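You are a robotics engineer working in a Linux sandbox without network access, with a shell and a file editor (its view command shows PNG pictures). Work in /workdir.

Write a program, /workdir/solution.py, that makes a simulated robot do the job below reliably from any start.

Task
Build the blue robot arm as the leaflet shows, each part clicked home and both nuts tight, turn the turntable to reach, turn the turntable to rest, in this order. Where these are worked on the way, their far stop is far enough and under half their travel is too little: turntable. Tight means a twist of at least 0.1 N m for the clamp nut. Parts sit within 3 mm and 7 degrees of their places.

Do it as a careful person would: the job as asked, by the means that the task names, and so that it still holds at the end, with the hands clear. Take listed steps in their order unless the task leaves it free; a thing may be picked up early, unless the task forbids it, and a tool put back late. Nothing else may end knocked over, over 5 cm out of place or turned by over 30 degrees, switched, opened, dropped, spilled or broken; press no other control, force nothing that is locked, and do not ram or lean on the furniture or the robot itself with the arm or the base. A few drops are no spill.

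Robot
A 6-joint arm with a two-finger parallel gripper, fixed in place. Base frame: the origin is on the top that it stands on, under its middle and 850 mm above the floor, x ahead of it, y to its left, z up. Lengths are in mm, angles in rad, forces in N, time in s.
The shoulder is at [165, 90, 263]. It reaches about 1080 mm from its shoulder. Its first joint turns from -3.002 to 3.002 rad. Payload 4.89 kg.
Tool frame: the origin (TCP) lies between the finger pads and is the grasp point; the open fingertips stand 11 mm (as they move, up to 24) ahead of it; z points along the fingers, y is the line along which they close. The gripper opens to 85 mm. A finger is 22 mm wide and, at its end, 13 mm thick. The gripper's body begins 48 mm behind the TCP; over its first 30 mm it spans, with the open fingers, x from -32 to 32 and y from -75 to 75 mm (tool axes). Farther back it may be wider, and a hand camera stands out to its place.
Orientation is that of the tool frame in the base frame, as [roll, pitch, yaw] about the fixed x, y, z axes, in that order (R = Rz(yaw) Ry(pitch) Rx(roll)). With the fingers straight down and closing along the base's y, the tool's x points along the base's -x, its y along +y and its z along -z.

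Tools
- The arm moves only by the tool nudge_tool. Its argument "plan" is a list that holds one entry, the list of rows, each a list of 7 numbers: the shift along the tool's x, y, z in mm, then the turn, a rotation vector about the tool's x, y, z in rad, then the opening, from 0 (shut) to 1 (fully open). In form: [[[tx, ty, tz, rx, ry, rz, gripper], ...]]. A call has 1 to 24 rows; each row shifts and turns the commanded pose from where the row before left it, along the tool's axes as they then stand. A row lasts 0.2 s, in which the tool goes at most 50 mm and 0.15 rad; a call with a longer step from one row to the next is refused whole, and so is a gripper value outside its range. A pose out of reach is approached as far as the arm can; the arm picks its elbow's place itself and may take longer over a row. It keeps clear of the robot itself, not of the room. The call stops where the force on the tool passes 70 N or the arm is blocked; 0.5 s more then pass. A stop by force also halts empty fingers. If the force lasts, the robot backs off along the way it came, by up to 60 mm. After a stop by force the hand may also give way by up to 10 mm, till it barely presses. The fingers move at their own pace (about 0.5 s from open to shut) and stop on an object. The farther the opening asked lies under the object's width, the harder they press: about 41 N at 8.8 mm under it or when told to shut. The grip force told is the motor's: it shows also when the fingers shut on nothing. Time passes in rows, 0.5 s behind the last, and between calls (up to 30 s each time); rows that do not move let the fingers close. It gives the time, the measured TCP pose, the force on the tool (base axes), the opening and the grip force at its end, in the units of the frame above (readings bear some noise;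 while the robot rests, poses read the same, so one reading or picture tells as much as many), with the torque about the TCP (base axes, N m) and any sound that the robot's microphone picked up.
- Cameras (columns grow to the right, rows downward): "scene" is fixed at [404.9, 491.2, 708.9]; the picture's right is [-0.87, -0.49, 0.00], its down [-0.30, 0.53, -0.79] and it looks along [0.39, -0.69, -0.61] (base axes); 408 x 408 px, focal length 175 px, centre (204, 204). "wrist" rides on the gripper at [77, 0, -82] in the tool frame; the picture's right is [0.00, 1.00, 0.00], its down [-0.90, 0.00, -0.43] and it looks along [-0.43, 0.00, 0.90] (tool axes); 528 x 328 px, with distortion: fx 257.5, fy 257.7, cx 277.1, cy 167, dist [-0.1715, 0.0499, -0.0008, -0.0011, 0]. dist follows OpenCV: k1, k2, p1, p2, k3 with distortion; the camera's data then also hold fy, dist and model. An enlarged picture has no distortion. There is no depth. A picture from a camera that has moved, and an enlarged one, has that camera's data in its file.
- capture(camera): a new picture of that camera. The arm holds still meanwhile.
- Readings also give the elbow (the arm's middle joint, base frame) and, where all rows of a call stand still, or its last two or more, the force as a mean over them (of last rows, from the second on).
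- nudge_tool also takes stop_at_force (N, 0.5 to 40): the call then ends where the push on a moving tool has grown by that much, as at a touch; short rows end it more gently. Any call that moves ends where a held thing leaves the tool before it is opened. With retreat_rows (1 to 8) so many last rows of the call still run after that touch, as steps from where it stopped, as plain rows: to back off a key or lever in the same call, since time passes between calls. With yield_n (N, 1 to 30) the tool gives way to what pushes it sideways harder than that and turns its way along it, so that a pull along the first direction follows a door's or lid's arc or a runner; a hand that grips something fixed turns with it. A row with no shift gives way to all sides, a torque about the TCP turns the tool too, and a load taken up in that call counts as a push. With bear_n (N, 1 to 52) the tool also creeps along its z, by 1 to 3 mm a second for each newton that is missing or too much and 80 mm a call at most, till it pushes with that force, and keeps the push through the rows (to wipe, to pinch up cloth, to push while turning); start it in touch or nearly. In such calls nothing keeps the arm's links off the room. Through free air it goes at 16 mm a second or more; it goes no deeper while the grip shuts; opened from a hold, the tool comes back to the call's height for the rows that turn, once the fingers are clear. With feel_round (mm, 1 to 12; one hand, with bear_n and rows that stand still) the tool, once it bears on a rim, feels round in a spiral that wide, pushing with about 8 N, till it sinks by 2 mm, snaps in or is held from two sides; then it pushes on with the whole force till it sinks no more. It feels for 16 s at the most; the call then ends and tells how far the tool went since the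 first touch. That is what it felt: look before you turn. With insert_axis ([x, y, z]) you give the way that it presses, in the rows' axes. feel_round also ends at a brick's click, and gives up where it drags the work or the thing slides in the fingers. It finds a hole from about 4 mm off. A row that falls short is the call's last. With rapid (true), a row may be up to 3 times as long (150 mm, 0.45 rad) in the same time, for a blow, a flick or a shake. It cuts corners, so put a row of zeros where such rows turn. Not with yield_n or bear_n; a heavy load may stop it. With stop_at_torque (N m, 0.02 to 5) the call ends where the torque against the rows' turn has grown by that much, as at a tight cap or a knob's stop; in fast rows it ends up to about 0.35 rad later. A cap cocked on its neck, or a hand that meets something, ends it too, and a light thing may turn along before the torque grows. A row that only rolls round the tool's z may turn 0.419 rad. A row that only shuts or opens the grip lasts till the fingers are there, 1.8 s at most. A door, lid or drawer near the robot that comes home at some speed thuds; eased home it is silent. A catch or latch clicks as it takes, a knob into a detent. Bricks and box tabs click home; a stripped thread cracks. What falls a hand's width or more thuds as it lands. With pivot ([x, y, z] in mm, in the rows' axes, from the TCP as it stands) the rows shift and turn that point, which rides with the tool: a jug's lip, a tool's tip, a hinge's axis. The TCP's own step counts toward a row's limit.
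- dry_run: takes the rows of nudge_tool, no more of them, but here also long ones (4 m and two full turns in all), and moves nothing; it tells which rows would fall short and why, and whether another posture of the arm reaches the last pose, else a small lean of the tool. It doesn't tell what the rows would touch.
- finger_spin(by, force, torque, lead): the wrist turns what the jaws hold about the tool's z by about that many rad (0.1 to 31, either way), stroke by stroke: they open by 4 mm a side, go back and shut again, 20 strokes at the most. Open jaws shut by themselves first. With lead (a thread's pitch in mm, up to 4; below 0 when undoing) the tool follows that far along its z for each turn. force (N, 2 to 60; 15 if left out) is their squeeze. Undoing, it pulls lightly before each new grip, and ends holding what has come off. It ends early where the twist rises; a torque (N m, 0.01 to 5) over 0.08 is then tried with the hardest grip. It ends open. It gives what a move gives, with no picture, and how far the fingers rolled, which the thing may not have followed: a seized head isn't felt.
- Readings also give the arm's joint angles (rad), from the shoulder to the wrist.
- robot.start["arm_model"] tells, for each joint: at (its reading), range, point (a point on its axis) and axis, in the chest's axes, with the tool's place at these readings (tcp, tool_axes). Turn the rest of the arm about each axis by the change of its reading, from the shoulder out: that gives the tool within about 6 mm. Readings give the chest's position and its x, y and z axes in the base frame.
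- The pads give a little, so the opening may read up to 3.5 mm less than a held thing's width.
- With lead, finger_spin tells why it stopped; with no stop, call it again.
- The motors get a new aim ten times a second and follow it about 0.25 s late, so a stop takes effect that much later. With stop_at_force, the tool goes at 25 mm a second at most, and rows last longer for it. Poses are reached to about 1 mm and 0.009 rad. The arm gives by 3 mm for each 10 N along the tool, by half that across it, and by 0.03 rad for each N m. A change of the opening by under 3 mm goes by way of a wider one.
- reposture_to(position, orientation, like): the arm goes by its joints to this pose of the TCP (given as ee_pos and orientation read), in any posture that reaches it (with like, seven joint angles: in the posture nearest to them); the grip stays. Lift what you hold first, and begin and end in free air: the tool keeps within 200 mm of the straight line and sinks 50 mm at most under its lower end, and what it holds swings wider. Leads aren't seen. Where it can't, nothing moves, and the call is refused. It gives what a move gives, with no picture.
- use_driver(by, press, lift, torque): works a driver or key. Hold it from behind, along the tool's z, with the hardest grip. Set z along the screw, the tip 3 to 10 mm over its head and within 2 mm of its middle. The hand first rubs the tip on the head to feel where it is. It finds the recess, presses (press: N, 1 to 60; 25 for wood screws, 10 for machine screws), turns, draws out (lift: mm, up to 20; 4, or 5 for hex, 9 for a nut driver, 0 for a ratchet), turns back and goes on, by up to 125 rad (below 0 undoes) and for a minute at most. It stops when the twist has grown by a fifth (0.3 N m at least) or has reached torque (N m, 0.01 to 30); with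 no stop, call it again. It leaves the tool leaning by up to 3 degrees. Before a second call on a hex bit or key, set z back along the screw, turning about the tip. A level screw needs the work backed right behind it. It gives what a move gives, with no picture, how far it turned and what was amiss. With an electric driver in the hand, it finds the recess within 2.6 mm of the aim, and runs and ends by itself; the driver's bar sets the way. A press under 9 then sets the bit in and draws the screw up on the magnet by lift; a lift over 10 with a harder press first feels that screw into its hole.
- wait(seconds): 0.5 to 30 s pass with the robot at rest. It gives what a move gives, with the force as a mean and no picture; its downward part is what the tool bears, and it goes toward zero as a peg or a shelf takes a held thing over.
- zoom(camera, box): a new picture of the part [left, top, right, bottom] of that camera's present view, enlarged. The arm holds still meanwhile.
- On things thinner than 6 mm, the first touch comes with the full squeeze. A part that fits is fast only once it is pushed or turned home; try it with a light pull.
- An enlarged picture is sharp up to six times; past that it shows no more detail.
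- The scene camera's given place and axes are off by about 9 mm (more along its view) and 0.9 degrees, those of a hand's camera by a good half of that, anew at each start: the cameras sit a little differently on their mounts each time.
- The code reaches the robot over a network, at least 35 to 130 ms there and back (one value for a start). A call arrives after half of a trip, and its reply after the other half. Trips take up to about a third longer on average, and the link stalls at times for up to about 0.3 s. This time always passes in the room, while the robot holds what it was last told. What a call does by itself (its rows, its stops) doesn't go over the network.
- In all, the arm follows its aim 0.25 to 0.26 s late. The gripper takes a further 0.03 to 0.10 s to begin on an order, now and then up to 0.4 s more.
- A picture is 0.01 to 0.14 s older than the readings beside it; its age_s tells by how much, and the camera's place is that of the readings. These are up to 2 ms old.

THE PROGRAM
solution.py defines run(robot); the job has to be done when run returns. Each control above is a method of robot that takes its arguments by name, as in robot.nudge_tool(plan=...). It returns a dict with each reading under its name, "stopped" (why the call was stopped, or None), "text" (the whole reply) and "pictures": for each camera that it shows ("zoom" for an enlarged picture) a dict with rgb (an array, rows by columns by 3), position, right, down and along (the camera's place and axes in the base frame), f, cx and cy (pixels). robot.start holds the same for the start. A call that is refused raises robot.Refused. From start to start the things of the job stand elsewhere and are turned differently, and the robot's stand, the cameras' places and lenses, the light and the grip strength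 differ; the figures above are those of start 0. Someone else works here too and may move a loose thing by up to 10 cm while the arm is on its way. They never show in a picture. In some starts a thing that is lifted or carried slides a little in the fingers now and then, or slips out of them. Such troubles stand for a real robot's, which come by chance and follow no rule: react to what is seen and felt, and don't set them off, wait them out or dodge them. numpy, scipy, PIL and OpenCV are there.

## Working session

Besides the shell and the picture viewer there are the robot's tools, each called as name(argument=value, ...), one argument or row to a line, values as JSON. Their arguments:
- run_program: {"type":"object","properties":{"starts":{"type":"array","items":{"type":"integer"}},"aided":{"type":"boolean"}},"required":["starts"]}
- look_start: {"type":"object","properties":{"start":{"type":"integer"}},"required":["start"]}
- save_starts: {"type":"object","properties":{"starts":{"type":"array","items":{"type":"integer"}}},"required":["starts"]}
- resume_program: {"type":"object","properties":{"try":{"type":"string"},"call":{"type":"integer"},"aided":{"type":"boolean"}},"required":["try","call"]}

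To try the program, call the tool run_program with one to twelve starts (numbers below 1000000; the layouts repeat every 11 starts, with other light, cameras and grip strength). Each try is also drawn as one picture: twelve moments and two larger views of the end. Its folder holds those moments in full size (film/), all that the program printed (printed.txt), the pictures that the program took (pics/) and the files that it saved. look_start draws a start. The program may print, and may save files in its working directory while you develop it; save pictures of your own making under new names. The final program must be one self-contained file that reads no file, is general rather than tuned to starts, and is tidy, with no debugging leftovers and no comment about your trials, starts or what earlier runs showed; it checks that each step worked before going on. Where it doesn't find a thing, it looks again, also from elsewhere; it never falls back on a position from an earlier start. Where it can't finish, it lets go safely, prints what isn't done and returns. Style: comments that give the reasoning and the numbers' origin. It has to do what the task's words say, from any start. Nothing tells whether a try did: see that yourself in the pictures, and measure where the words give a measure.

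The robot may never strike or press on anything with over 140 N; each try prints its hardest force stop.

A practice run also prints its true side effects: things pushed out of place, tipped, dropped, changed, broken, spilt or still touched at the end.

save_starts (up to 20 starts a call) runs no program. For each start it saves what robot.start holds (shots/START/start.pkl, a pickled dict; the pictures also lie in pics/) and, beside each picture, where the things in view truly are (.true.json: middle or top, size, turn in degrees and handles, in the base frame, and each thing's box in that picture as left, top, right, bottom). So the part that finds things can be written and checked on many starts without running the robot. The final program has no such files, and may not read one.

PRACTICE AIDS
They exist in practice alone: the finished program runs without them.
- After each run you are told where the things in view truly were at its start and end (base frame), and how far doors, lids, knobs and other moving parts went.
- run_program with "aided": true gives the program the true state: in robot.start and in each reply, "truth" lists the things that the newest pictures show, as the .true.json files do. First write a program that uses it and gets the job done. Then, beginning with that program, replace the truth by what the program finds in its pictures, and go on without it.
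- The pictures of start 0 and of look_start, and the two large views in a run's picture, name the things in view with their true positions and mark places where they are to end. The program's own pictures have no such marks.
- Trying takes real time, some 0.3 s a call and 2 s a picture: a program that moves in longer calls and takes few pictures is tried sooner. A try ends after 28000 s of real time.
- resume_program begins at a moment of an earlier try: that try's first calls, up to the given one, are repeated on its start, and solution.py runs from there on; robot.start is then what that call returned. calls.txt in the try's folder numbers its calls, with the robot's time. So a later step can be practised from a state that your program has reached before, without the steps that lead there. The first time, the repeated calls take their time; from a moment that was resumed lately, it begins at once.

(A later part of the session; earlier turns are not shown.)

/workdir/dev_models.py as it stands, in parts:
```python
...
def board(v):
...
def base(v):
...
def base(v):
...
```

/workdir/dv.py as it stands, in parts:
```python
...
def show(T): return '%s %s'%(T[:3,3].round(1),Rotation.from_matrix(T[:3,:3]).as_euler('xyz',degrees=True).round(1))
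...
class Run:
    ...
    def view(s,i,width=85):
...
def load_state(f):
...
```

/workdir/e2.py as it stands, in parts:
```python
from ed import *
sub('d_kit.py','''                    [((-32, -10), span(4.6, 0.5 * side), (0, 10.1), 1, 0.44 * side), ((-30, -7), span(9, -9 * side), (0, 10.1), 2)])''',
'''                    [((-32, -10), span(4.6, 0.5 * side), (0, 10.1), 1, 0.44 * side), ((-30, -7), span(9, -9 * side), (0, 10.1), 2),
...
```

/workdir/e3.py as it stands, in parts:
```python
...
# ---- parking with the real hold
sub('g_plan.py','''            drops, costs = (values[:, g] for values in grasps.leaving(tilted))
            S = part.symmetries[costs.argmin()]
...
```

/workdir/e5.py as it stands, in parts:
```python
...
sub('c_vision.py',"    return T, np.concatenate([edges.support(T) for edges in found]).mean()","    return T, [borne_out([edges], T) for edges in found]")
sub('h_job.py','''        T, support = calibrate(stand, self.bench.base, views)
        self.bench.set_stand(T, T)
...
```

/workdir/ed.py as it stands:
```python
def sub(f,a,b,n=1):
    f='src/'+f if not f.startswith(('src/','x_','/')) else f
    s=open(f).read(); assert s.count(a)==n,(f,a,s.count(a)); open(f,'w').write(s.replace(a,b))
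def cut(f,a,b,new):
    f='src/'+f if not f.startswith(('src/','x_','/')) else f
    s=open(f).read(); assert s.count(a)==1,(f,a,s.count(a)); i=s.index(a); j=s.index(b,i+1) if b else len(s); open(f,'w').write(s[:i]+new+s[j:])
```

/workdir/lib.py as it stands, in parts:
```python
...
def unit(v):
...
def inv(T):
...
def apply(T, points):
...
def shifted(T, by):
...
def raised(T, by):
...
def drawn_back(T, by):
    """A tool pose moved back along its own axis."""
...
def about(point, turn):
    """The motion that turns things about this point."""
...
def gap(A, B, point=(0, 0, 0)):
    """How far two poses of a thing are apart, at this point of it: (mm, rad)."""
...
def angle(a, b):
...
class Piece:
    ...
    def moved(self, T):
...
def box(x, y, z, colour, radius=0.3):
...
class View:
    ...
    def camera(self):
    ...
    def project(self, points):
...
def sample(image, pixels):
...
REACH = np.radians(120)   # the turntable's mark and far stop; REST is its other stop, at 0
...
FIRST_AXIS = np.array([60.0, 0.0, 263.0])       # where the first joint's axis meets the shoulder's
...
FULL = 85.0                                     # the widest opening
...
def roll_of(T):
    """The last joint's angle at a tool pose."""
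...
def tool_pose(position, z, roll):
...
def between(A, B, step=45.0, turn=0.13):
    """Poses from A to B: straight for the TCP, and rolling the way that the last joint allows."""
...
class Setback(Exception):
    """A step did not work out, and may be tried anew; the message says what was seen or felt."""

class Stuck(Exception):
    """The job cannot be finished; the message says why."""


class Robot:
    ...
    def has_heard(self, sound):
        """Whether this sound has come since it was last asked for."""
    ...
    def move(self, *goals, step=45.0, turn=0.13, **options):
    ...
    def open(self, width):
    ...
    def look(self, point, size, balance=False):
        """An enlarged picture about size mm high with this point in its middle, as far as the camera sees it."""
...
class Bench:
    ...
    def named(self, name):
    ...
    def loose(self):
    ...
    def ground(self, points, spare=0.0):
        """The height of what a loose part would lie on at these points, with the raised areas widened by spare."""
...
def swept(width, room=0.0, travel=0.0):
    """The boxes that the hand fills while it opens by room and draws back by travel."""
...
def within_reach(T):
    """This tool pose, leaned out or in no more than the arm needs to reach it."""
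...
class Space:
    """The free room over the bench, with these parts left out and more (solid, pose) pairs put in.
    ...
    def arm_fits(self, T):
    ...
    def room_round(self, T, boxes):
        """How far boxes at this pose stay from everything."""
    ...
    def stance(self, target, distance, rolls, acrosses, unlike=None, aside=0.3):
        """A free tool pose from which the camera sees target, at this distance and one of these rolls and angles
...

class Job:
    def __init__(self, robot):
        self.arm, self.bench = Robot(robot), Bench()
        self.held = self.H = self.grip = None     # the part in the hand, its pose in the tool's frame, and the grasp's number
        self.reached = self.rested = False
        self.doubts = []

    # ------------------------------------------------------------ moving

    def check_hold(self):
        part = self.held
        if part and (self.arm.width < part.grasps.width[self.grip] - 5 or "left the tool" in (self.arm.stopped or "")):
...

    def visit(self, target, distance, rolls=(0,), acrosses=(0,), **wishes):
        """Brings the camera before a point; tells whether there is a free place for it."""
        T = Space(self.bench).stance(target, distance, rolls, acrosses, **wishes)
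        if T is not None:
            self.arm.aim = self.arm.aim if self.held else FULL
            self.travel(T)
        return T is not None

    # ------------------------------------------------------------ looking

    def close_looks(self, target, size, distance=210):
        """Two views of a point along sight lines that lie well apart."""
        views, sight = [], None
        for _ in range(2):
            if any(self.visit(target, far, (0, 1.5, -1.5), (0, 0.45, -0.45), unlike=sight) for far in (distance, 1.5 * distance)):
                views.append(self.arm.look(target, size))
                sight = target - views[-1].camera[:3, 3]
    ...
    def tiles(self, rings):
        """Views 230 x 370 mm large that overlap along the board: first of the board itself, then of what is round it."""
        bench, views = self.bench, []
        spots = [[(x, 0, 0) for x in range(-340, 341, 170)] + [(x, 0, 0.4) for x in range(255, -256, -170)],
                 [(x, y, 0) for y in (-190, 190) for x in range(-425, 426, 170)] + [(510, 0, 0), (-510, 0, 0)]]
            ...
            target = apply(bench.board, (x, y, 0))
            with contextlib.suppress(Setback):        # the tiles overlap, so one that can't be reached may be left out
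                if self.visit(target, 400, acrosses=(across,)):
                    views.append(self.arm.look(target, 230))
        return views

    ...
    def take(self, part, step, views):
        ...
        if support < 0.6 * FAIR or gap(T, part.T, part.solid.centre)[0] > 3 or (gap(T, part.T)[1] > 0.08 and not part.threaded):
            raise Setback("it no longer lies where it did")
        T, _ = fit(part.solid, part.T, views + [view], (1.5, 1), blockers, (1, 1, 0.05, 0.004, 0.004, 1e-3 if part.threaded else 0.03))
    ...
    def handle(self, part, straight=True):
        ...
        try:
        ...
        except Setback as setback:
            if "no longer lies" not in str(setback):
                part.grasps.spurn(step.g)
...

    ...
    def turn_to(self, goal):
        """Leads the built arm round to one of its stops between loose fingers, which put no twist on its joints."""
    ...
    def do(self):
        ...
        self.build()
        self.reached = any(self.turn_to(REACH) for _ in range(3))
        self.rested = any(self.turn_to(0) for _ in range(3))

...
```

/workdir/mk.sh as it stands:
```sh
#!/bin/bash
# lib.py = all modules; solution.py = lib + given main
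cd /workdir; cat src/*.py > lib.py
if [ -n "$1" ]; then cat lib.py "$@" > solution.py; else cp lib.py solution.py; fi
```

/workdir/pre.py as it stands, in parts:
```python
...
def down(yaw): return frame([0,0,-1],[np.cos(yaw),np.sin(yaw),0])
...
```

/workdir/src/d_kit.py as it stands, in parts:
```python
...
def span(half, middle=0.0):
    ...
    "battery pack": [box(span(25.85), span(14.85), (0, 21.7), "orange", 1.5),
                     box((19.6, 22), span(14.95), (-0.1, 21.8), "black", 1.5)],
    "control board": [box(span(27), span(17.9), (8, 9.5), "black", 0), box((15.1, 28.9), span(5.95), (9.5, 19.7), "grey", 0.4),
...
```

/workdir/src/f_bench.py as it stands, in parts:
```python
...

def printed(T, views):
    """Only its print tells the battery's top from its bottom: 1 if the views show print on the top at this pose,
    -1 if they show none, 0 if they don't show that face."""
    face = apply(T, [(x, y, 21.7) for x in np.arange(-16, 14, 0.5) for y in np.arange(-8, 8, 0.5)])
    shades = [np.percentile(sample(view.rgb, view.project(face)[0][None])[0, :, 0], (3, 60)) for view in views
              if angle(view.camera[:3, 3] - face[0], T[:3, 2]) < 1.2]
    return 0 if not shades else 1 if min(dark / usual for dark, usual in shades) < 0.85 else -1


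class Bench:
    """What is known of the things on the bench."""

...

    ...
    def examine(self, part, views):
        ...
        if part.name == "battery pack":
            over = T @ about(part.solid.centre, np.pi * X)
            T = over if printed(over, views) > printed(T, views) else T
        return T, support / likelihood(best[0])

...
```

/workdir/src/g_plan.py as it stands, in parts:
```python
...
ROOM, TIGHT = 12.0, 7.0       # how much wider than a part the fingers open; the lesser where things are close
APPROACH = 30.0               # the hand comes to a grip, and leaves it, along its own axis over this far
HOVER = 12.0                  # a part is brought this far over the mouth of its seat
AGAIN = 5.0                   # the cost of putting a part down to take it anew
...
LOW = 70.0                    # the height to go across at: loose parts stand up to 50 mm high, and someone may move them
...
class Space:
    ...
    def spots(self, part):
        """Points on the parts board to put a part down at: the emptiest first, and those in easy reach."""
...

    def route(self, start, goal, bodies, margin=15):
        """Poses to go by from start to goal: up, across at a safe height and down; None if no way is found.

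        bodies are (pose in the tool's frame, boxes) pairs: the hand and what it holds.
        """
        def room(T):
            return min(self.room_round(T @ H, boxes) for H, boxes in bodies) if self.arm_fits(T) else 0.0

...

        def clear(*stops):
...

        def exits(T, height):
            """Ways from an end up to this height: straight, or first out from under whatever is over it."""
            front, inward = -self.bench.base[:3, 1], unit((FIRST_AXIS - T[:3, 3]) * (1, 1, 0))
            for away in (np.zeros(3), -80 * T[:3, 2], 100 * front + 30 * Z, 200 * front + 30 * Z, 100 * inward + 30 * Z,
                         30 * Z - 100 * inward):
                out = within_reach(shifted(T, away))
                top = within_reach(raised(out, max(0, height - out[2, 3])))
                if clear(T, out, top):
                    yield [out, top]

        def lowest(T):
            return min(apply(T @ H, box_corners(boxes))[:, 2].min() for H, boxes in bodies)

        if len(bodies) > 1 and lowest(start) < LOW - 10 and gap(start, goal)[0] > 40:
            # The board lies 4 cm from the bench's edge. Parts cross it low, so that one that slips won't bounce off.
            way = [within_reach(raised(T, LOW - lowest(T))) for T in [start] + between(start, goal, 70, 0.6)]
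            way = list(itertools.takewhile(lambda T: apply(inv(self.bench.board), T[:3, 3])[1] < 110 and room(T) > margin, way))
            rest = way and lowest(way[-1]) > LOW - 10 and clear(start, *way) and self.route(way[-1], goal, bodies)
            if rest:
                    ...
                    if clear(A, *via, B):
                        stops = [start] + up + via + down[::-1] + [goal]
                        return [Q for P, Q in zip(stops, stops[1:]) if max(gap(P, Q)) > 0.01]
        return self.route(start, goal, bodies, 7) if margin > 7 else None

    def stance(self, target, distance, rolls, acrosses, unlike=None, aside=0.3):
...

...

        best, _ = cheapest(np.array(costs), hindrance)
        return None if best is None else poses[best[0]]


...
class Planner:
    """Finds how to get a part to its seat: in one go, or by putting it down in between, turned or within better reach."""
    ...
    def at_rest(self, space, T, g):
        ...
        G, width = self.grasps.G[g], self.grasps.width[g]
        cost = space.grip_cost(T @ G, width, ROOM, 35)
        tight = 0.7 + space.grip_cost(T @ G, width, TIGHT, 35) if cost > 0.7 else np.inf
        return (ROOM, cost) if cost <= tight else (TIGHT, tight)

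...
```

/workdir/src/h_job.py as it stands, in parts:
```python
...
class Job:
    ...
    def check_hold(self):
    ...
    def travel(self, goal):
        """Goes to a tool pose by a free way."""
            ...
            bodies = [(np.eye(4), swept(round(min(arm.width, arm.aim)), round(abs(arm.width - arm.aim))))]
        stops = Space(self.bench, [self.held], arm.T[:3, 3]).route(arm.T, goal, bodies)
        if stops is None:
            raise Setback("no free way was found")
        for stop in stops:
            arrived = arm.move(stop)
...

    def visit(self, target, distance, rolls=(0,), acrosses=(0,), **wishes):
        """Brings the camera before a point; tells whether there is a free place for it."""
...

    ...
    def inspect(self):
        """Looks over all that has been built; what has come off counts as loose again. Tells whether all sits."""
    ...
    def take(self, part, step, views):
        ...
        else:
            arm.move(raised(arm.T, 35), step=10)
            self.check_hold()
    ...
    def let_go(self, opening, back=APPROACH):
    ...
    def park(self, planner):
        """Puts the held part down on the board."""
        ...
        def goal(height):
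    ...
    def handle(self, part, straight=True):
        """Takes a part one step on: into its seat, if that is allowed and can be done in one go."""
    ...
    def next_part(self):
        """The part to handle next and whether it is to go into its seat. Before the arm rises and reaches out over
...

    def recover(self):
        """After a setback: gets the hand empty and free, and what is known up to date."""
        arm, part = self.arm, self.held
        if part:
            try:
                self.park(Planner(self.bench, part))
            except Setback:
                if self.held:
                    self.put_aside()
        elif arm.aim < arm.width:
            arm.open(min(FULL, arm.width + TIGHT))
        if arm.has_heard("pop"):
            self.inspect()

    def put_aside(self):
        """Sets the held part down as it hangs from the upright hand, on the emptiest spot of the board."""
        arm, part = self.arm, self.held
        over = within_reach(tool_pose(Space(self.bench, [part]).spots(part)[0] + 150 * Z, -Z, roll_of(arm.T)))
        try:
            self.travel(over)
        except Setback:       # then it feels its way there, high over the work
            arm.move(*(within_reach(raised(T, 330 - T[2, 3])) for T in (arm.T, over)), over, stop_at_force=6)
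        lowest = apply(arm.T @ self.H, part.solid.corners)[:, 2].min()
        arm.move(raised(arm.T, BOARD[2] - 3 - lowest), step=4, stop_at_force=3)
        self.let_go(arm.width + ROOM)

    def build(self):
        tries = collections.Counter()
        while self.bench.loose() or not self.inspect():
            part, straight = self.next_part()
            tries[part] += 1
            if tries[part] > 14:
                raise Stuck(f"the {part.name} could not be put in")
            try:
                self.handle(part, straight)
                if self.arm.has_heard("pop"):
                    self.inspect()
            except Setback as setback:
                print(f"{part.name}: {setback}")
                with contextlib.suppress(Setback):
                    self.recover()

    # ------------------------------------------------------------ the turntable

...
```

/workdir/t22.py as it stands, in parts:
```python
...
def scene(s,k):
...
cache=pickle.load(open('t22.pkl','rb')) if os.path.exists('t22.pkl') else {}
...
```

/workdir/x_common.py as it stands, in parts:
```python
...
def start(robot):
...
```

View /workdir/m.png

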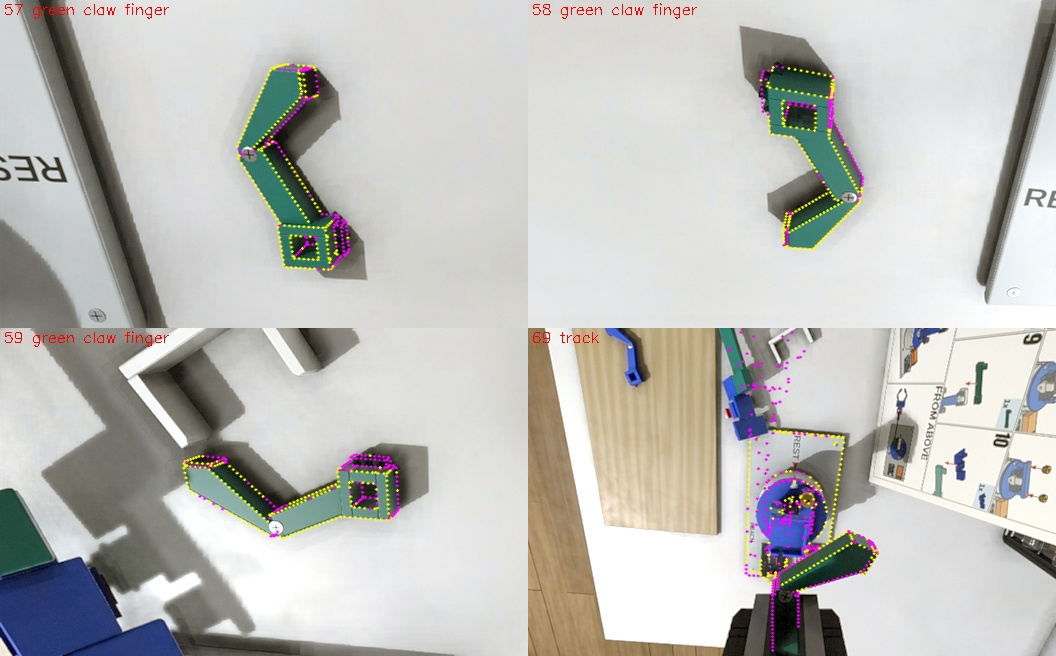

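```bash
cd /workdir && cat > t34.py <<'E'
from dv import *
for f in ('1151','1198'):
    b,d=load_state('runs/029_start46/state%s.pkl'%f); p=b.named(d['held']); T=d['T']; H=d['H']
    sp=Space(b,[p],T[:3,3]); bodies=[(np.eye(4),swept(round(d['width']))),(H,p.solid.boxes)]
    def room(T): return [round(float(sp.room_round(T@H,bx)),1) for H,bx in bodies], sp.arm_fits(T)
    print(show(T),T[:3,2],'base frame',show(inv(b.base)@T),room(T))
    front, inward = -b.base[:3, 1], unit((FIRST_AXIS - T[:3, 3]) * (1, 1, 0))
    for away in (np.zeros(3), -80 * T[:3, 2], 100 * front + 30 * Z, 200 * front + 30 * Z, 100 * inward + 30 * Z,30 * Z - 100 * inward):
        out=within_reach(shifted(T,away)); top=within_reach(raised(out,max(0,320-out[2,3])))
        print(away,[min(room(Q)[0])*room(Q)[1] for Q in between(T,out,25,.15)],[min(room(Q)[0])*room(Q)[1] for Q in between(out,top,25,.15)])
E
python3 t34.py; awk '$2>1125 && $2<1163' runs/029_start46/calls.txt | tr '\n' ';'
```

```text
[703.9 216.9  64. ] [-179.8  -29.8  -66.6] [ 0.2  -0.45 -0.87] base frame [-164.3   11.9   64. ] [-179.8  -29.8  -66.6] ([6.8, 20.0], np.True_)
[0. 0. 0.] [np.float64(6.8)] [np.float64(0.0), np.float64(0.0), np.float64(0.0), np.float64(9.3), np.float64(0.0), np.float64(6.1), np.float64(2.6), np.float64(0.0), np.float64(0.0), np.float64(2.5), np.float64(20.0)]
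[-16.06  36.36  69.43] [np.float64(0.0), np.float64(0.0), np.float64(1.7), np.float64(14.4)] [np.float64(20.0), np.float64(20.0), np.float64(20.0), np.float64(20.0), np.float64(6.9), np.float64(11.2), np.float64(20.0), np.float64(20.0)]
[   0.11 -100.     30.  ] [np.float64(0.0), np.float64(0.0), np.float64(0.0), np.float64(0.0), np.float64(0.0)] [np.float64(0.0), np.float64(0.0), np.float64(0.0), np.float64(0.0), np.float64(0.0), np.float64(0.0), np.float64(11.2), np.float64(19.3), np.float64(20.0), np.float64(20.0)]
[   0.22 -200.     30.  ] [np.float64(0.0), np.float64(0.0), np.float64(0.0), np.float64(0.0), np.float64(0.0), np.float64(0.0), np.float64(0.0), np.float64(0.0), np.float64(0.0)] [np.float64(14.4), np.float64(20.0), np.float64(20.0), np.float64(20.0), np.float64(20.0), np.float64(20.0), np.float64(20.0), np.float64(20.0), np.float64(20.0), np.float64(20.0)]
[-94.77 -31.92  30.  ] [np.float64(2.0), np.float64(0.0), np.float64(0.0), np.float64(14.8), np.float64(20.0)] [np.float64(20.0), np.float64(20.0), np.float64(20.0), np.float64(19.0), np.float64(14.4), np.float64(20.0), np.float64(20.0), np.float64(20.0), np.float64(20.0), np.float64(20.0)]
[94.77 31.92 30.  ] [np.float64(2.3), np.float64(0.0), np.float64(0.0), np.float64(0.0), np.float64(0.0)] [np.float64(9.5), np.float64(15.4), np.float64(20.0), np.float64(20.0), np.float64(16.2), np.float64(12.0), np.float64(16.9), np.float64(20.0), np.float64(20.0), np.float64(20.0)]
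[703.8 215.8  63.8] [179.6 -30.  -62.8] [ 0.22 -0.45 -0.87] base frame [-164.4   10.8   63.8] [179.6 -30.  -62.9] ([7.1, 20.0], np.True_)
[0. 0. 0.] [np.float64(7.1)] [np.float64(0.0), np.float64(0.0), np.float64(0.0), np.float64(6.8), np.float64(0.0), np.float64(4.2), np.float64(2.1), np.float64(0.0), np.float64(0.0), np.float64(2.7), np.float64(20.0)]
[-17.83  35.84  69.26] [np.float64(0.0), np.float64(0.0), np.float64(1.2), np.float64(14.7)] [np.float64(20.0), np.float64(20.0), np.float64(20.0), np.float64(20.0), np.float64(6.2), np.float64(11.0), np.float64(20.0), np.float64(20.0)]
[   0.11 -100.     30.  ] [np.float64(0.0), np.float64(0.0), np.float64(0.0), np.float64(0.0), np.float64(0.0)] [np.float64(0.0), np.float64(0.0), np.float64(0.0), np.float64(0.0), np.float64(0.0), np.float64(0.0), np.float64(10.7), np.float64(20.0), np.float64(20.0), np.float64(20.0)]
[   0.22 -200.     30.  ] [np.float64(0.0), np.float64(0.0), np.float64(0.0), np.float64(0.0), np.float64(0.0), np.float64(0.0), np.float64(0.0), np.float64(0.0), np.float64(0.0)] [np.float64(15.3), np.float64(20.0), np.float64(20.0), np.float64(20.0), np.float64(20.0), np.float64(20.0), np.float64(20.0), np.float64(20.0), np.float64(20.0), np.float64(20.0)]
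[-94.82 -31.78  30.  ] [np.float64(1.4), np.float64(0.0), np.float64(0.0), np.float64(12.8), np.float64(20.0)] [np.float64(20.0), np.float64(20.0), np.float64(20.0), np.float64(20.0), np.float64(17.3), np.float64(20.0), np.float64(20.0), np.float64(20.0), np.float64(20.0), np.float64(20.0)]
[94.82 31.78 30.  ] [np.float64(1.5), np.float64(0.0), np.float64(0.0), np.float64(0.0), np.float64(0.0)] [np.float64(0.0), np.float64(14.3), np.float64(20.0), np.float64(20.0), np.float64(14.2), np.float64(9.9), np.float64(15.8), np.float64(20.0), np.float64(20.0), np.float64(20.0)]
560 1129.3 s nudge_tool;561 1130.5 s nudge_tool;562 1131.4 s nudge_tool;563 1132.4 s wait;564 1132.5 s zoom;565 1141.3 s nudge_tool;566 1142.2 s nudge_tool;567 1143.9 s nudge_tool;568 1145.0 s wait;569 1145.0 s zoom;570 1146.1 s nudge_tool;571 1146.8 s nudge_tool;572 1147.5 s nudge_tool;573 1149.3 s nudge_tool;574 1150.2 s nudge_tool;575 1151.6 s nudge_tool;576 1156.5 s nudge_tool;577 1160.0 s nudge_tool;578 1161.0 s nudge_tool;579 1162.3 s nudge_tool;
```

```bash
cd /workdir && cp -r src src_029 && python3 - <<'E'
from ed import *
# battery
sub('d_kit.py','box((19.6, 22), span(14.95), (-0.1, 21.8), "black", 1.5)','box((19.6, 22), span(14.95), (1.6, 21.8), "black", 1.5)')
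cut('f_bench.py','def printed(T, views):','class Bench:','''def printed(T, views):
    """Only its print tells the battery's top from its bottom. Above 0 if the views show print on the top at this pose,
    below 0 if they show that face plain, 0 if they don't show it."""
    face = apply(T, np.dstack([*np.meshgrid(np.arange(-18, 16, 0.5), np.arange(-10, 10, 0.5)), np.full((40, 68), 21.7)]))
    shades = [cv2.GaussianBlur(sample(view.rgb, view.project(face)[0])[..., 0], (0, 0), 0.7) + 0.01 for view in views
              if angle(view.camera[:3, 3] - face[20, 34], T[:3, 2]) < 1.3]
    # Closing fills in thin strokes but not shadows. Strokes read under 0.8 of what is round them, a plain face over 0.93.
    return max((0.87 - np.percentile(shade / cv2.morphologyEx(shade, cv2.MORPH_CLOSE, np.ones((7, 7))), 4) for shade in shades), default=0)


''')
sub('f_bench.py','''            over = T @ about(part.solid.centre, np.pi * X)
            T = over if printed(over, views) > printed(T, views) else T
''','''            T = max(T, T @ about(part.solid.centre, np.pi * X), key=lambda P: printed(P, views) + 0.01 * P[:3, 2] @ part.T[:3, 2])
''')
# routes
sub('g_plan.py','''HOVER = 12.0 ''','''LIFT = 35.0                   # a part that has been gripped is lifted straight up by this
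HOVER = 12.0 ''')
s=open('src/g_plan.py').read(); print(s.count(', 35)')); s=s.replace('ROOM, 35)','ROOM, LIFT)').replace('TIGHT, 35)','TIGHT, LIFT)'); open('src/g_plan.py','w').write(s)
sub('h_job.py','arm.move(raised(arm.T, 35), step=10)','arm.move(raised(arm.T, LIFT), step=10)')
cut('g_plan.py','        def exits(T, height):','        def lowest(T):','''        def exits(T, height):
            """Ways from an end up to this height: straight, or first out from under whatever is over it. Where a lift
            has led into a nook, they begin from where the hand came in."""
            front, inward = -self.bench.base[:3, 1], unit((FIRST_AXIS - T[:3, 3]) * (1, 1, 0))
            aways = [np.zeros(3), -80 * T[:3, 2]] + [30 * Z + way for way in (100 * front, 200 * front, 100 * inward, -100 * inward)]
            for first, away in itertools.product((T, drawn_back(raised(T, -LIFT), APPROACH)), aways):
                out = within_reach(shifted(first, away))
                top = within_reach(raised(out, max(0, height - out[2, 3])))
                if clear(T, first, out, top):
                    yield [first, out, top]

''')
sub('g_plan.py','''            # The board lies 4 cm from the bench's edge. Parts cross it low, so that one that slips won't bounce off.
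''','''            # The board lies 4 cm from the bench's edge, and a part that slips bounces about as far as it falls. So parts
            # leave the edge straight, as low as the things in their way allow, and cross the rest of the board low too.
            here, there = apply(inv(self.bench.board), [start[:3, 3], goal[:3, 3]])[:, 1]
            for height in np.arange(lowest(start), LOW, 8) if here < 20 and there > 60 else ():
                top = within_reach(raised(start, height - lowest(start)))
                inner = within_reach(shifted(top, (50 - here) * self.bench.board[:3, 1]))
                rest = clear(start, top, inner) and room(inner) > margin and self.route(inner, goal, bodies)
                if rest:
                    return [top, inner] + rest
''')
sub('h_job.py','''        stops = Space(self.bench, [self.held], arm.T[:3, 3]).route(arm.T, goal, bodies)
        if stops is None:
            raise Setback("no free way was found")
''','''        space = Space(self.bench, [self.held], arm.T[:3, 3])
        stops = space.route(arm.T, goal, bodies)
        if stops is None:         # to get out of a tight place, a smaller margin has to do
            high = within_reach(raised(arm.T, 380 - arm.T[2, 3]))
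            out, on = space.route(arm.T, high, bodies, 3), space.route(high, goal, bodies)
            if not out or not on:
                raise Setback("no free way was found")
            stops = out + on
''')
E
cat t24.py
```

```text
3
src=open('t22.py').read().split('cache=')[0]; exec(src)
# Monte Carlo: parts dropped on or by the base plate; usage seed seconds [names]
rng=np.random.default_rng(int(sys.argv[1])); T_END=time.time()+float(sys.argv[2]); names=sys.argv[3:]
stat=collections.defaultdict(lambda:np.zeros(4,int)); os.makedirs('mc2',exist_ok=True)
def plan(p):
    pl=Planner(b,p)
    return pl,next(filter(None,(pl.first_step(True,t) for t in (0,.35,-.35,.7,-.7))),None)
def fix(p,T): return T@pose(turn=Z*heading(T[2,:2])) if p.threaded and abs(T[2,2])<.99 else T
def solve(p):
    for n in range(4):
        pl,st=plan(p)
        if st: return min(n,2)
        sh=pl.shove()
        if sh is None: return 3
        p.T=fix(p,b.tipped(p,shifted(p.T,sh[0])))
    return 3
while time.time()<T_END:
    s=rng.integers(11); k=rng.integers(14); p=b.parts[k]
    if names and not any(n in p.name for n in names): continue
    scene(s,k)
    w=np.array(p.steadiness)**2; R0=p.rests[rng.choice(len(w),p=w/w.sum())]
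    at=apply(b.base,(rng.uniform(-130,140),rng.uniform(-85,60),0))
    if b.ground(at)>20: continue
    T=b.tipped(p,b.laid(p,pose(turn=Z*rng.uniform(0,7))[:3,:3]@R0,at)); pts=apply(T,p.solid.skin[::3])
    if pts[:,2].min()>12 or any(so.distance(apply(inv(P),pts[pts[:,2]>11])).min(initial=9)<0.5 for so,P in b.things([p])): continue
    p.T=T=fix(p,T); t0=time.time(); kind=solve(p)
    if kind==3 or time.time()-t0>60:
        print('NO PLAN' if kind==3 else 'slow',s,p.name,apply(inv(b.base)@T,p.solid.centre).round(0),'->',apply(inv(b.base),p.middle).round(0),'%.0fs'%(time.time()-t0),flush=True)
        pickle.dump((s,k,T),open('mc2/%d_%d_%d.pkl'%(s,k,rng.integers(1e5)),'wb'))
    stat[p.name][kind]+=1
for p in b.parts: print(p.name,stat[p.name],end='; ')
```

```bash
cd /workdir && python3 - <<'E'
from ed import *
sub('g_plan.py','''                        stops = [start] + up + via + down[::-1] + [goal]
                        return [Q for P, Q in zip(stops, stops[1:]) if max(gap(P, Q)) > 0.01]
''','''                        return up + via + down[::-1] + [goal]
''')
cut('h_job.py','        space = Space(self.bench, [self.held], arm.T[:3, 3])\n        stops','    def visit(','''        stops = Space(self.bench, [self.held], arm.T[:3, 3]).way(arm.T, goal, bodies)
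        if stops is None:
            raise Setback("no free way was found")
        for stop in stops:
            arrived = arm.move(stop)
            self.check_hold()
            if not arrived:
                raise Setback(f"the arm stopped on its way: {arm.stopped}")

''')
sub('g_plan.py','''    def route(self, start, goal, bodies, margin=15):
        """Poses to go by from start to goal: up, across at a safe height and down; None if no way is found.

        bodies are (pose in the tool's frame, boxes) pairs: the hand and what it holds.
        """
''','''    def way(self, start, goal, bodies):
        """Poses to go by from start to goal, or None. bodies are (pose in the tool's frame, boxes) pairs: the hand and
        what it holds. They keep 15 mm off everything if they can, else 7; only to get out of a tight place, 3."""
        stops = self.route(start, goal, bodies, 15) or self.route(start, goal, bodies, 7)
        if not stops:
            high = within_reach(raised(start, 380 - start[2, 3]))
            out, on = self.route(start, high, bodies, 3), self.route(high, goal, bodies, 7)
            if not out or not on:
                return None
            stops = out + on
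        return [Q for P, Q in zip([start] + stops, stops) if max(gap(P, Q)) > 0.01]

    def route(self, start, goal, bodies, margin):
        """A way that keeps this margin: up, across at a safe height and down."""
''')
sub('g_plan.py','and self.route(inner, goal, bodies)','and self.route(inner, goal, bodies, margin)')
sub('g_plan.py','and self.route(way[-1], goal, bodies)','and self.route(way[-1], goal, bodies, margin)')
sub('g_plan.py','        return self.route(start, goal, bodies, 7) if margin > 7 else None\n','        return None\n')
cut('h_job.py','    def recover(self):','    # ------------------------------------------------------------ the turntable','''    def recover(self):
        """After a setback: gets the hand empty and free."""
        arm, part = self.arm, self.held
        if part:
            with contextlib.suppress(Setback):
                self.park(Planner(self.bench, part))
            if self.held:
                self.put_aside()
        elif arm.aim < arm.width:
            arm.open(min(FULL, arm.width + TIGHT))

    def put_aside(self):
        """Sets the held part down as it hangs from the upright hand on the emptiest spot of the board, or, if there is
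        no free way there, right where it is."""
        arm, part = self.arm, self.held
        with contextlib.suppress(Setback):
            self.travel(within_reach(tool_pose(Space(self.bench, [part]).spots(part)[0] + 150 * Z, -Z, roll_of(arm.T))))
        if self.held:
            corners = apply(arm.T @ self.H, part.solid.corners)
            arm.move(raised(arm.T, (self.bench.ground(corners) - corners[:, 2]).max() - 3), step=4, stop_at_force=3)
            self.let_go(arm.width + TIGHT)

    def build(self):
        """Puts the parts in, in order. The work is looked over at the end, and whenever something is heard to pop off."""
        tries, shaken = collections.Counter(), False
        while True:
            part = None
            try:
                shaken = self.arm.has_heard("pop") or shaken
                if (shaken or not self.bench.loose()) and self.inspect() and not self.bench.loose():
                    return
                shaken = False
                part, straight = self.next_part()
                self.handle(part, straight)
            except Setback as setback:
                print(f"{part.name if part else 'looking the work over'}: {setback}")
                self.recover()
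            tries[part] += 1
            if tries[part] > 14 and not (part and part.seated):
                raise Stuck(f"the {part.name} could not be put in" if part else "the work could not be looked over")

''')
E
cat t22.py | head -40
```

```text
exec(open('dv.py').read())
# carried routes: height of the part and its distance from the front edge
b=Bench()
def scene(s,k):
    b.base,b.board,Ts=pickle.load(open('scene%d.pkl'%s,'rb'))
    if s==6: b.base=shifted(b.base,[-43,-10,0])
    b.turntable=b.base
    for i,(p,T) in enumerate(zip(b.parts,Ts)):
        p.T=T@pose(turn=Z*heading(T[2,:2])) if p.threaded else T; p.seated=i<k
        if T[2,2]<-.7 and p.name!='clamp bar': p.T=b.tipped(p,T@about(p.solid.centre,np.pi*X))
        if p.seated: p.T=b.seat_of(p)
cache=pickle.load(open('t22.pkl','rb')) if os.path.exists('t22.pkl') else {}
tot=[]
for s in map(int,sys.argv[1:]):
    scene(s,0)
    print(s,'tops',max(apply(p.T,p.solid.corners)[:,2].max() for p in b.parts).round(0),'board in base',(inv(b.base)@b.board)[:2,3].round(0),np.degrees(heading((inv(b.base)@b.board)[:3,0])).round(0),end=' | ')
    for k,p in enumerate(b.parts):
        scene(s,k)
        if (s,k) not in cache:
            pl=Planner(b,p); st=pl.first_step()
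            if st is None: cache[s,k]=None
            else:
                G=p.grasps.G[st.g]
                goal=raised(pl.at_seat(st.g)[0]@G,p.depth+HOVER) if st.straight else raised(pl.parking(st.g,inv(G))[0]@G,20)
                cache[s,k]=raised(st.T@G,35),goal,inv(G),p.grasps.width[st.g]
            pickle.dump(cache,open('t22.pkl','wb'))
        if cache[s,k] is None: print('-',end=' '); continue
        start,goal,H,w=cache[s,k]; t0=time.time()
        stops=Space(b,[p],start[:3,3]).route(start,goal,[(np.eye(4),swept(round(w))),(H,p.solid.boxes)])
        if stops is None: print('NONE',end=' '); continue
        path=[T for A,B in zip([start]+stops,stops) for T in between(A,B,10,.03)]
        h=np.array([apply(T@H,p.solid.corners)[:,2].min() for T in path]); e=np.array([apply(inv(b.board)@T@H,p.solid.centre)[1]+125 for T in path])
        risk=np.mean(.35*np.exp(-np.maximum(e,0)/(.45*h+5)))*100
        tot.append((risk,len(stops),len(path),time.time()-t0)); print('%.1f/%d'%(risk,len(stops)),end=' ')
    print(flush=True)
print(np.mean(tot,0))
```

```bash
cd /workdir && python3 - <<'E'
from ed import *
cut('h_job.py','    def build(self):','    # ------------------------------------------------------------ the turntable','''    def build(self):
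        """Puts the parts in, in order. The work is looked over at the end, and whenever something is heard to pop off."""
        tries = collections.Counter()
        while self.bench.loose() or not insist(self.inspect):
            part, straight = self.next_part()
            tries[part] += 1
            if tries[part] > 14:
                raise Stuck(f"the {part.name} could not be put in")
            try:
                self.handle(part, straight)
            except Setback as setback:
                print(f"{part.name}: {setback}")
                self.recover()
            if self.arm.has_heard("pop"):
                insist(self.inspect)

''')
sub('h_job.py','''

class Job:
''','''

def insist(step, *arguments):
    """Takes a step, and up to twice more if it meets with a setback."""
    for _ in range(2):
        with contextlib.suppress(Setback):
            return step(*arguments)
    return step(*arguments)


class Job:
''')
sub('h_job.py','any(self.turn_to(REACH) for','any(insist(self.turn_to, REACH) for')
sub('h_job.py','any(self.turn_to(0) for','any(insist(self.turn_to, 0) for')
cut('h_job.py','    def visit(','    # ------------------------------------------------------------ looking','''    def visit(self, target, distance, rolls=(0,), acrosses=(0,), **wishes):
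        """Brings the camera before a point; tells whether there is a free place for it and a way there."""
        T = Space(self.bench).stance(target, distance, rolls, acrosses, **wishes)
        if T is None:
            return False
        self.arm.aim = self.arm.aim if self.held else FULL
        try:
            self.travel(T)
        except NoWay:
            return False
        return True

''')
sub('h_job.py','raise Setback("no free way was found")','raise NoWay("no free way was found")')
sub('e_arm.py','''class Stuck(Exception):''','''class NoWay(Setback):
    """The hand cannot be brought to a pose; nothing has moved."""


class Moved(Setback):
    """A part is not where it was a moment ago."""


class Stuck(Exception):''')
sub('h_job.py','raise Setback("it no longer lies where it did")','raise Moved("it no longer lies where it did")')
sub('h_job.py','if "no longer lies" not in str(setback):','if not isinstance(setback, Moved):')
sub('h_job.py','''            with contextlib.suppress(Setback):        # the tiles overlap, so one that can't be reached may be left out
                if self.visit(target, 400, acrosses=(across,)):
                    views.append(self.arm.look(target, 230))
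''','''            if self.visit(target, 400, acrosses=(across,)):       # the tiles overlap, so one may be left out
                views.append(self.arm.look(target, 230))
''')
E
sed -i 's/\.route(start,goal/.way(start,goal/' t22.py; ./mk.sh; python3 t22.py 0 1 2 3 4 5 6 7 8 9 10; cp lib.py /tmp/new.py; cat src_029/*.py > lib.py; sed 's/\.way(start,goal/.route(start,goal/' t22.py > /tmp/t22o.py; python3 /tmp/t22o.py 0 1 2 3 4 5 6 7 8 9 10 | tail -1; ./mk.sh
```

```text
0 tops 47.0 board in base [-161. -199.] -0.0 | 0.2/5 0.2/4 0.3/3 0.4/4 0.1/4 1.3/8 0.7/2 1.6/5 1.1/6 1.5/9 3.4/4 3.1/4 3.3/6 2.8/6 
1 tops 49.0 board in base [-158. -201.] 0.0 | 0.1/6 0.4/6 0.3/3 0.8/7 0.6/5 0.4/5 1.0/8 1.4/4 1.1/7 1.4/7 2.6/4 3.0/5 2.7/6 2.5/7 
2 tops 47.0 board in base [-157. -201.] 0.0 | 0.2/6 0.0/3 0.3/3 2.2/5 0.5/5 1.2/7 0.7/3 1.2/5 2.5/4 1.5/6 4.9/3 2.7/5 3.5/4 3.9/5 
3 tops 50.0 board in base [-160. -200.] -0.0 | 0.1/6 0.1/5 0.3/6 0.4/3 0.6/5 0.5/8 0.1/6 1.7/3 2.0/6 2.1/6 1.4/8 3.2/5 3.2/4 3.5/4 
4 tops 47.0 board in base [-159. -200.] -0.0 | 2.0/8 0.1/3 0.8/6 0.3/5 0.9/6 0.8/5 0.1/5 1.2/6 1.1/6 9.6/7 2.1/5 2.3/6 3.0/5 3.0/6 
5 tops 49.0 board in base [-159. -200.] -0.0 | 0.1/6 0.1/4 0.3/3 - 0.1/2 6.0/6 0.8/5 1.3/5 1.0/6 1.3/8 4.9/3 3.3/5 3.0/6 2.8/7 
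6 tops 47.0 board in base [-185. -198.] 1.0 | 0.2/6 0.1/4 0.3/4 0.4/3 0.1/5 0.5/6 0.4/7 1.5/6 1.0/7 1.3/8 3.6/4 3.0/5 3.3/5 3.4/4 
7 tops 47.0 board in base [-228. -210.] 3.0 | 0.5/8 0.1/5 0.3/3 0.4/4 0.5/5 0.7/7 0.4/4 0.8/7 1.9/7 1.5/8 3.3/4 2.4/7 3.1/5 2.7/6 
8 tops 46.0 board in base [-159. -199.] -0.0 | 0.1/4 0.1/4 0.3/3 0.3/6 0.7/4 0.4/7 0.3/4 1.5/3 2.3/5 1.0/8 2.2/7 3.4/3 3.4/7 3.9/5 
9 tops 46.0 board in base [-159. -200.] -0.0 | 0.6/6 0.5/8 0.6/6 0.4/3 0.1/2 0.4/7 0.4/6 1.6/5 2.0/6 1.3/10 3.5/4 2.7/4 2.3/5 4.0/5 
10 tops 47.0 board in base [-160. -200.] -0.0 | 0.2/5 0.1/4 0.3/3 0.4/3 0.6/5 2.6/7 0.6/8 1.3/6 2.2/4 2.1/5 2.6/6 2.7/5 - 0.8/3 
[ 1.51  5.26 83.3   0.5 ]
[ 1.83  5.55 80.3   0.38]
```

```bash
cd /workdir && cat > t35.py <<'E'
src=open('t22.py').read().split('tot=[]')[0]; exec(src)
for s,k in ((4,9),(5,5),(2,10),(5,10),(10,5),(2,3),(4,0)):
    scene(s,k); p=b.parts[k]; start,goal,H,w=cache[s,k]
    stops=Space(b,[p],start[:3,3]).way(start,goal,[(np.eye(4),swept(round(w))),(H,p.solid.boxes)])
    print(s,p.name,[ (*apply(inv(b.board)@T@H,p.solid.centre)[:2].round().astype(int).tolist(),int(apply(T@H,p.solid.corners)[:,2].min())) for T in [start]+stops], 'lean',np.degrees(angle(start[:3,2],-Z)).round())
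E
python3 t35.py
```

```text
4 forearm [(-79, -123, 35), (-79, -123, 70), (-77, -97, 70), (-65, -75, 69), (-47, -56, 70), (-31, -32, 69), (-20, 0, 69), (-20, 0, 28)] lean 60.0
5 right clamp nut [(149, -100, 34), (149, -100, 70), (86, -74, 70), (23, -49, 70), (-39, -24, 70), (-100, 0, 69), (-100, 0, 28)] lean 0.0
2 claw plate [(120, 65, 43), (120, -35, 73), (2, 171, 341), (2, 171, 261)] lean 0.0
5 claw plate [(82, 71, 43), (82, -30, 73), (2, 169, 341), (2, 169, 261)] lean 0.0
10 right clamp nut [(-243, -64, 34), (-243, -64, 70), (-197, -48, 71), (-151, -32, 72), (-107, -14, 73), (-63, 4, 71), (-19, 22, 70), (-19, 22, 27)] lean 15.0
2 clamp bar [(-263, -106, 34), (-263, -106, 66), (-263, 50, 66), (-263, 50, 70), (158, 216, 195), (158, 216, 115)] lean 0.0
4 battery pack [(342, -54, 35), (342, -54, 70), (275, -41, 69), (208, -29, 70), (141, -17, 69), (74, -5, 70), (7, 8, 70), (-60, 20, 69), (-60, 20, 27)] lean 30.0
```

```bash
cd /workdir && python3 - <<'E'
from ed import *
sub('g_plan.py','''[30 * Z + way for way in (100 * front, 200 * front, 100 * inward, -100 * inward)]''','''[
                30 * Z + way for way in (40 * front, 100 * inward, -100 * inward, 100 * front, 200 * front)]''')
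E
./mk.sh; python3 t22.py 0 1 2 3 4 5 6 7 8 9 10; python3 t35.py
```

```text
0 tops 47.0 board in base [-161. -199.] -0.0 | 0.2/5 0.2/4 0.3/3 0.4/4 0.1/4 1.3/8 0.7/2 1.6/5 1.1/6 1.5/9 3.4/4 3.1/4 3.3/6 4.9/7 
1 tops 49.0 board in base [-158. -201.] 0.0 | 0.4/7 0.4/6 0.3/3 0.8/7 0.6/5 0.4/5 1.0/8 1.4/4 1.1/7 1.4/7 2.6/4 3.0/5 2.7/6 1.8/7 
2 tops 47.0 board in base [-157. -201.] 0.0 | 0.4/7 0.0/3 0.3/3 2.2/5 0.5/5 1.2/7 0.7/3 1.2/5 2.5/4 1.5/6 3.7/3 2.7/5 3.0/5 5.5/6 
3 tops 50.0 board in base [-160. -200.] -0.0 | 0.4/6 0.1/5 0.3/6 0.4/3 0.6/5 0.5/8 0.1/6 1.7/3 2.0/6 2.1/6 1.4/8 3.1/5 3.2/4 3.7/4 
4 tops 47.0 board in base [-159. -200.] -0.0 | 2.0/8 0.1/3 0.8/6 0.3/5 0.9/6 0.8/5 0.1/5 1.2/6 1.1/6 9.6/7 2.1/5 2.3/6 3.0/5 2.7/6 
5 tops 49.0 board in base [-159. -200.] -0.0 | 0.1/6 0.1/4 0.3/3 - 0.1/2 6.0/6 0.8/5 1.3/5 1.0/6 1.3/8 3.7/3 3.3/5 3.0/6 3.9/9 
6 tops 47.0 board in base [-185. -198.] 1.0 | 0.5/6 0.1/4 0.3/4 0.4/3 0.1/5 0.5/6 0.4/7 1.5/6 1.0/7 1.3/8 3.6/4 3.0/5 3.3/5 3.4/5 
7 tops 47.0 board in base [-228. -210.] 3.0 | 0.4/8 0.1/5 0.3/3 0.4/4 0.5/5 0.7/7 0.4/4 0.8/7 1.9/7 1.5/8 3.3/4 2.4/7 2.7/5 4.9/8 
8 tops 46.0 board in base [-159. -199.] -0.0 | 0.1/4 0.1/4 0.3/3 0.3/6 0.7/4 0.4/7 0.3/4 1.5/3 2.3/5 1.0/8 2.2/7 3.3/4 3.4/7 5.1/6 
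9 tops 46.0 board in base [-159. -200.] -0.0 | 0.6/6 0.5/8 0.6/6 0.4/3 0.1/2 0.4/7 0.4/6 1.6/5 2.0/6 1.3/10 3.5/4 2.7/4 2.3/5 5.4/6 
10 tops 47.0 board in base [-160. -200.] -0.0 | 0.2/5 0.1/4 0.3/3 0.4/3 0.6/5 2.6/7 0.6/8 1.3/6 2.2/4 2.1/5 2.6/6 2.3/5 - 0.8/3 
[ 1.55  5.34 83.69  0.54]
4 forearm [(-79, -123, 35), (-79, -123, 70), (-77, -97, 70), (-65, -75, 69), (-47, -56, 70), (-31, -32, 69), (-20, 0, 69), (-20, 0, 28)] lean 60.0
5 right clamp nut [(149, -100, 34), (149, -100, 70), (86, -74, 70), (23, -49, 70), (-39, -24, 70), (-100, 0, 69), (-100, 0, 28)] lean 0.0
2 claw plate [(120, 65, 43), (120, 25, 73), (2, 171, 341), (2, 171, 261)] lean 0.0
5 claw plate [(82, 71, 43), (83, 31, 73), (2, 169, 341), (2, 169, 261)] lean 0.0
10 right clamp nut [(-243, -64, 34), (-243, -64, 70), (-197, -48, 71), (-151, -32, 72), (-107, -14, 73), (-63, 4, 71), (-19, 22, 70), (-19, 22, 27)] lean 15.0
2 clamp bar [(-263, -106, 34), (-263, -106, 66), (-263, 50, 66), (-263, 50, 70), (158, 216, 195), (158, 216, 115)] lean 0.0
4 battery pack [(342, -54, 35), (342, -54, 70), (275, -41, 69), (208, -29, 70), (141, -17, 69), (74, -5, 70), (7, 8, 70), (-60, 20, 69), (-60, 20, 27)] lean 30.0
```

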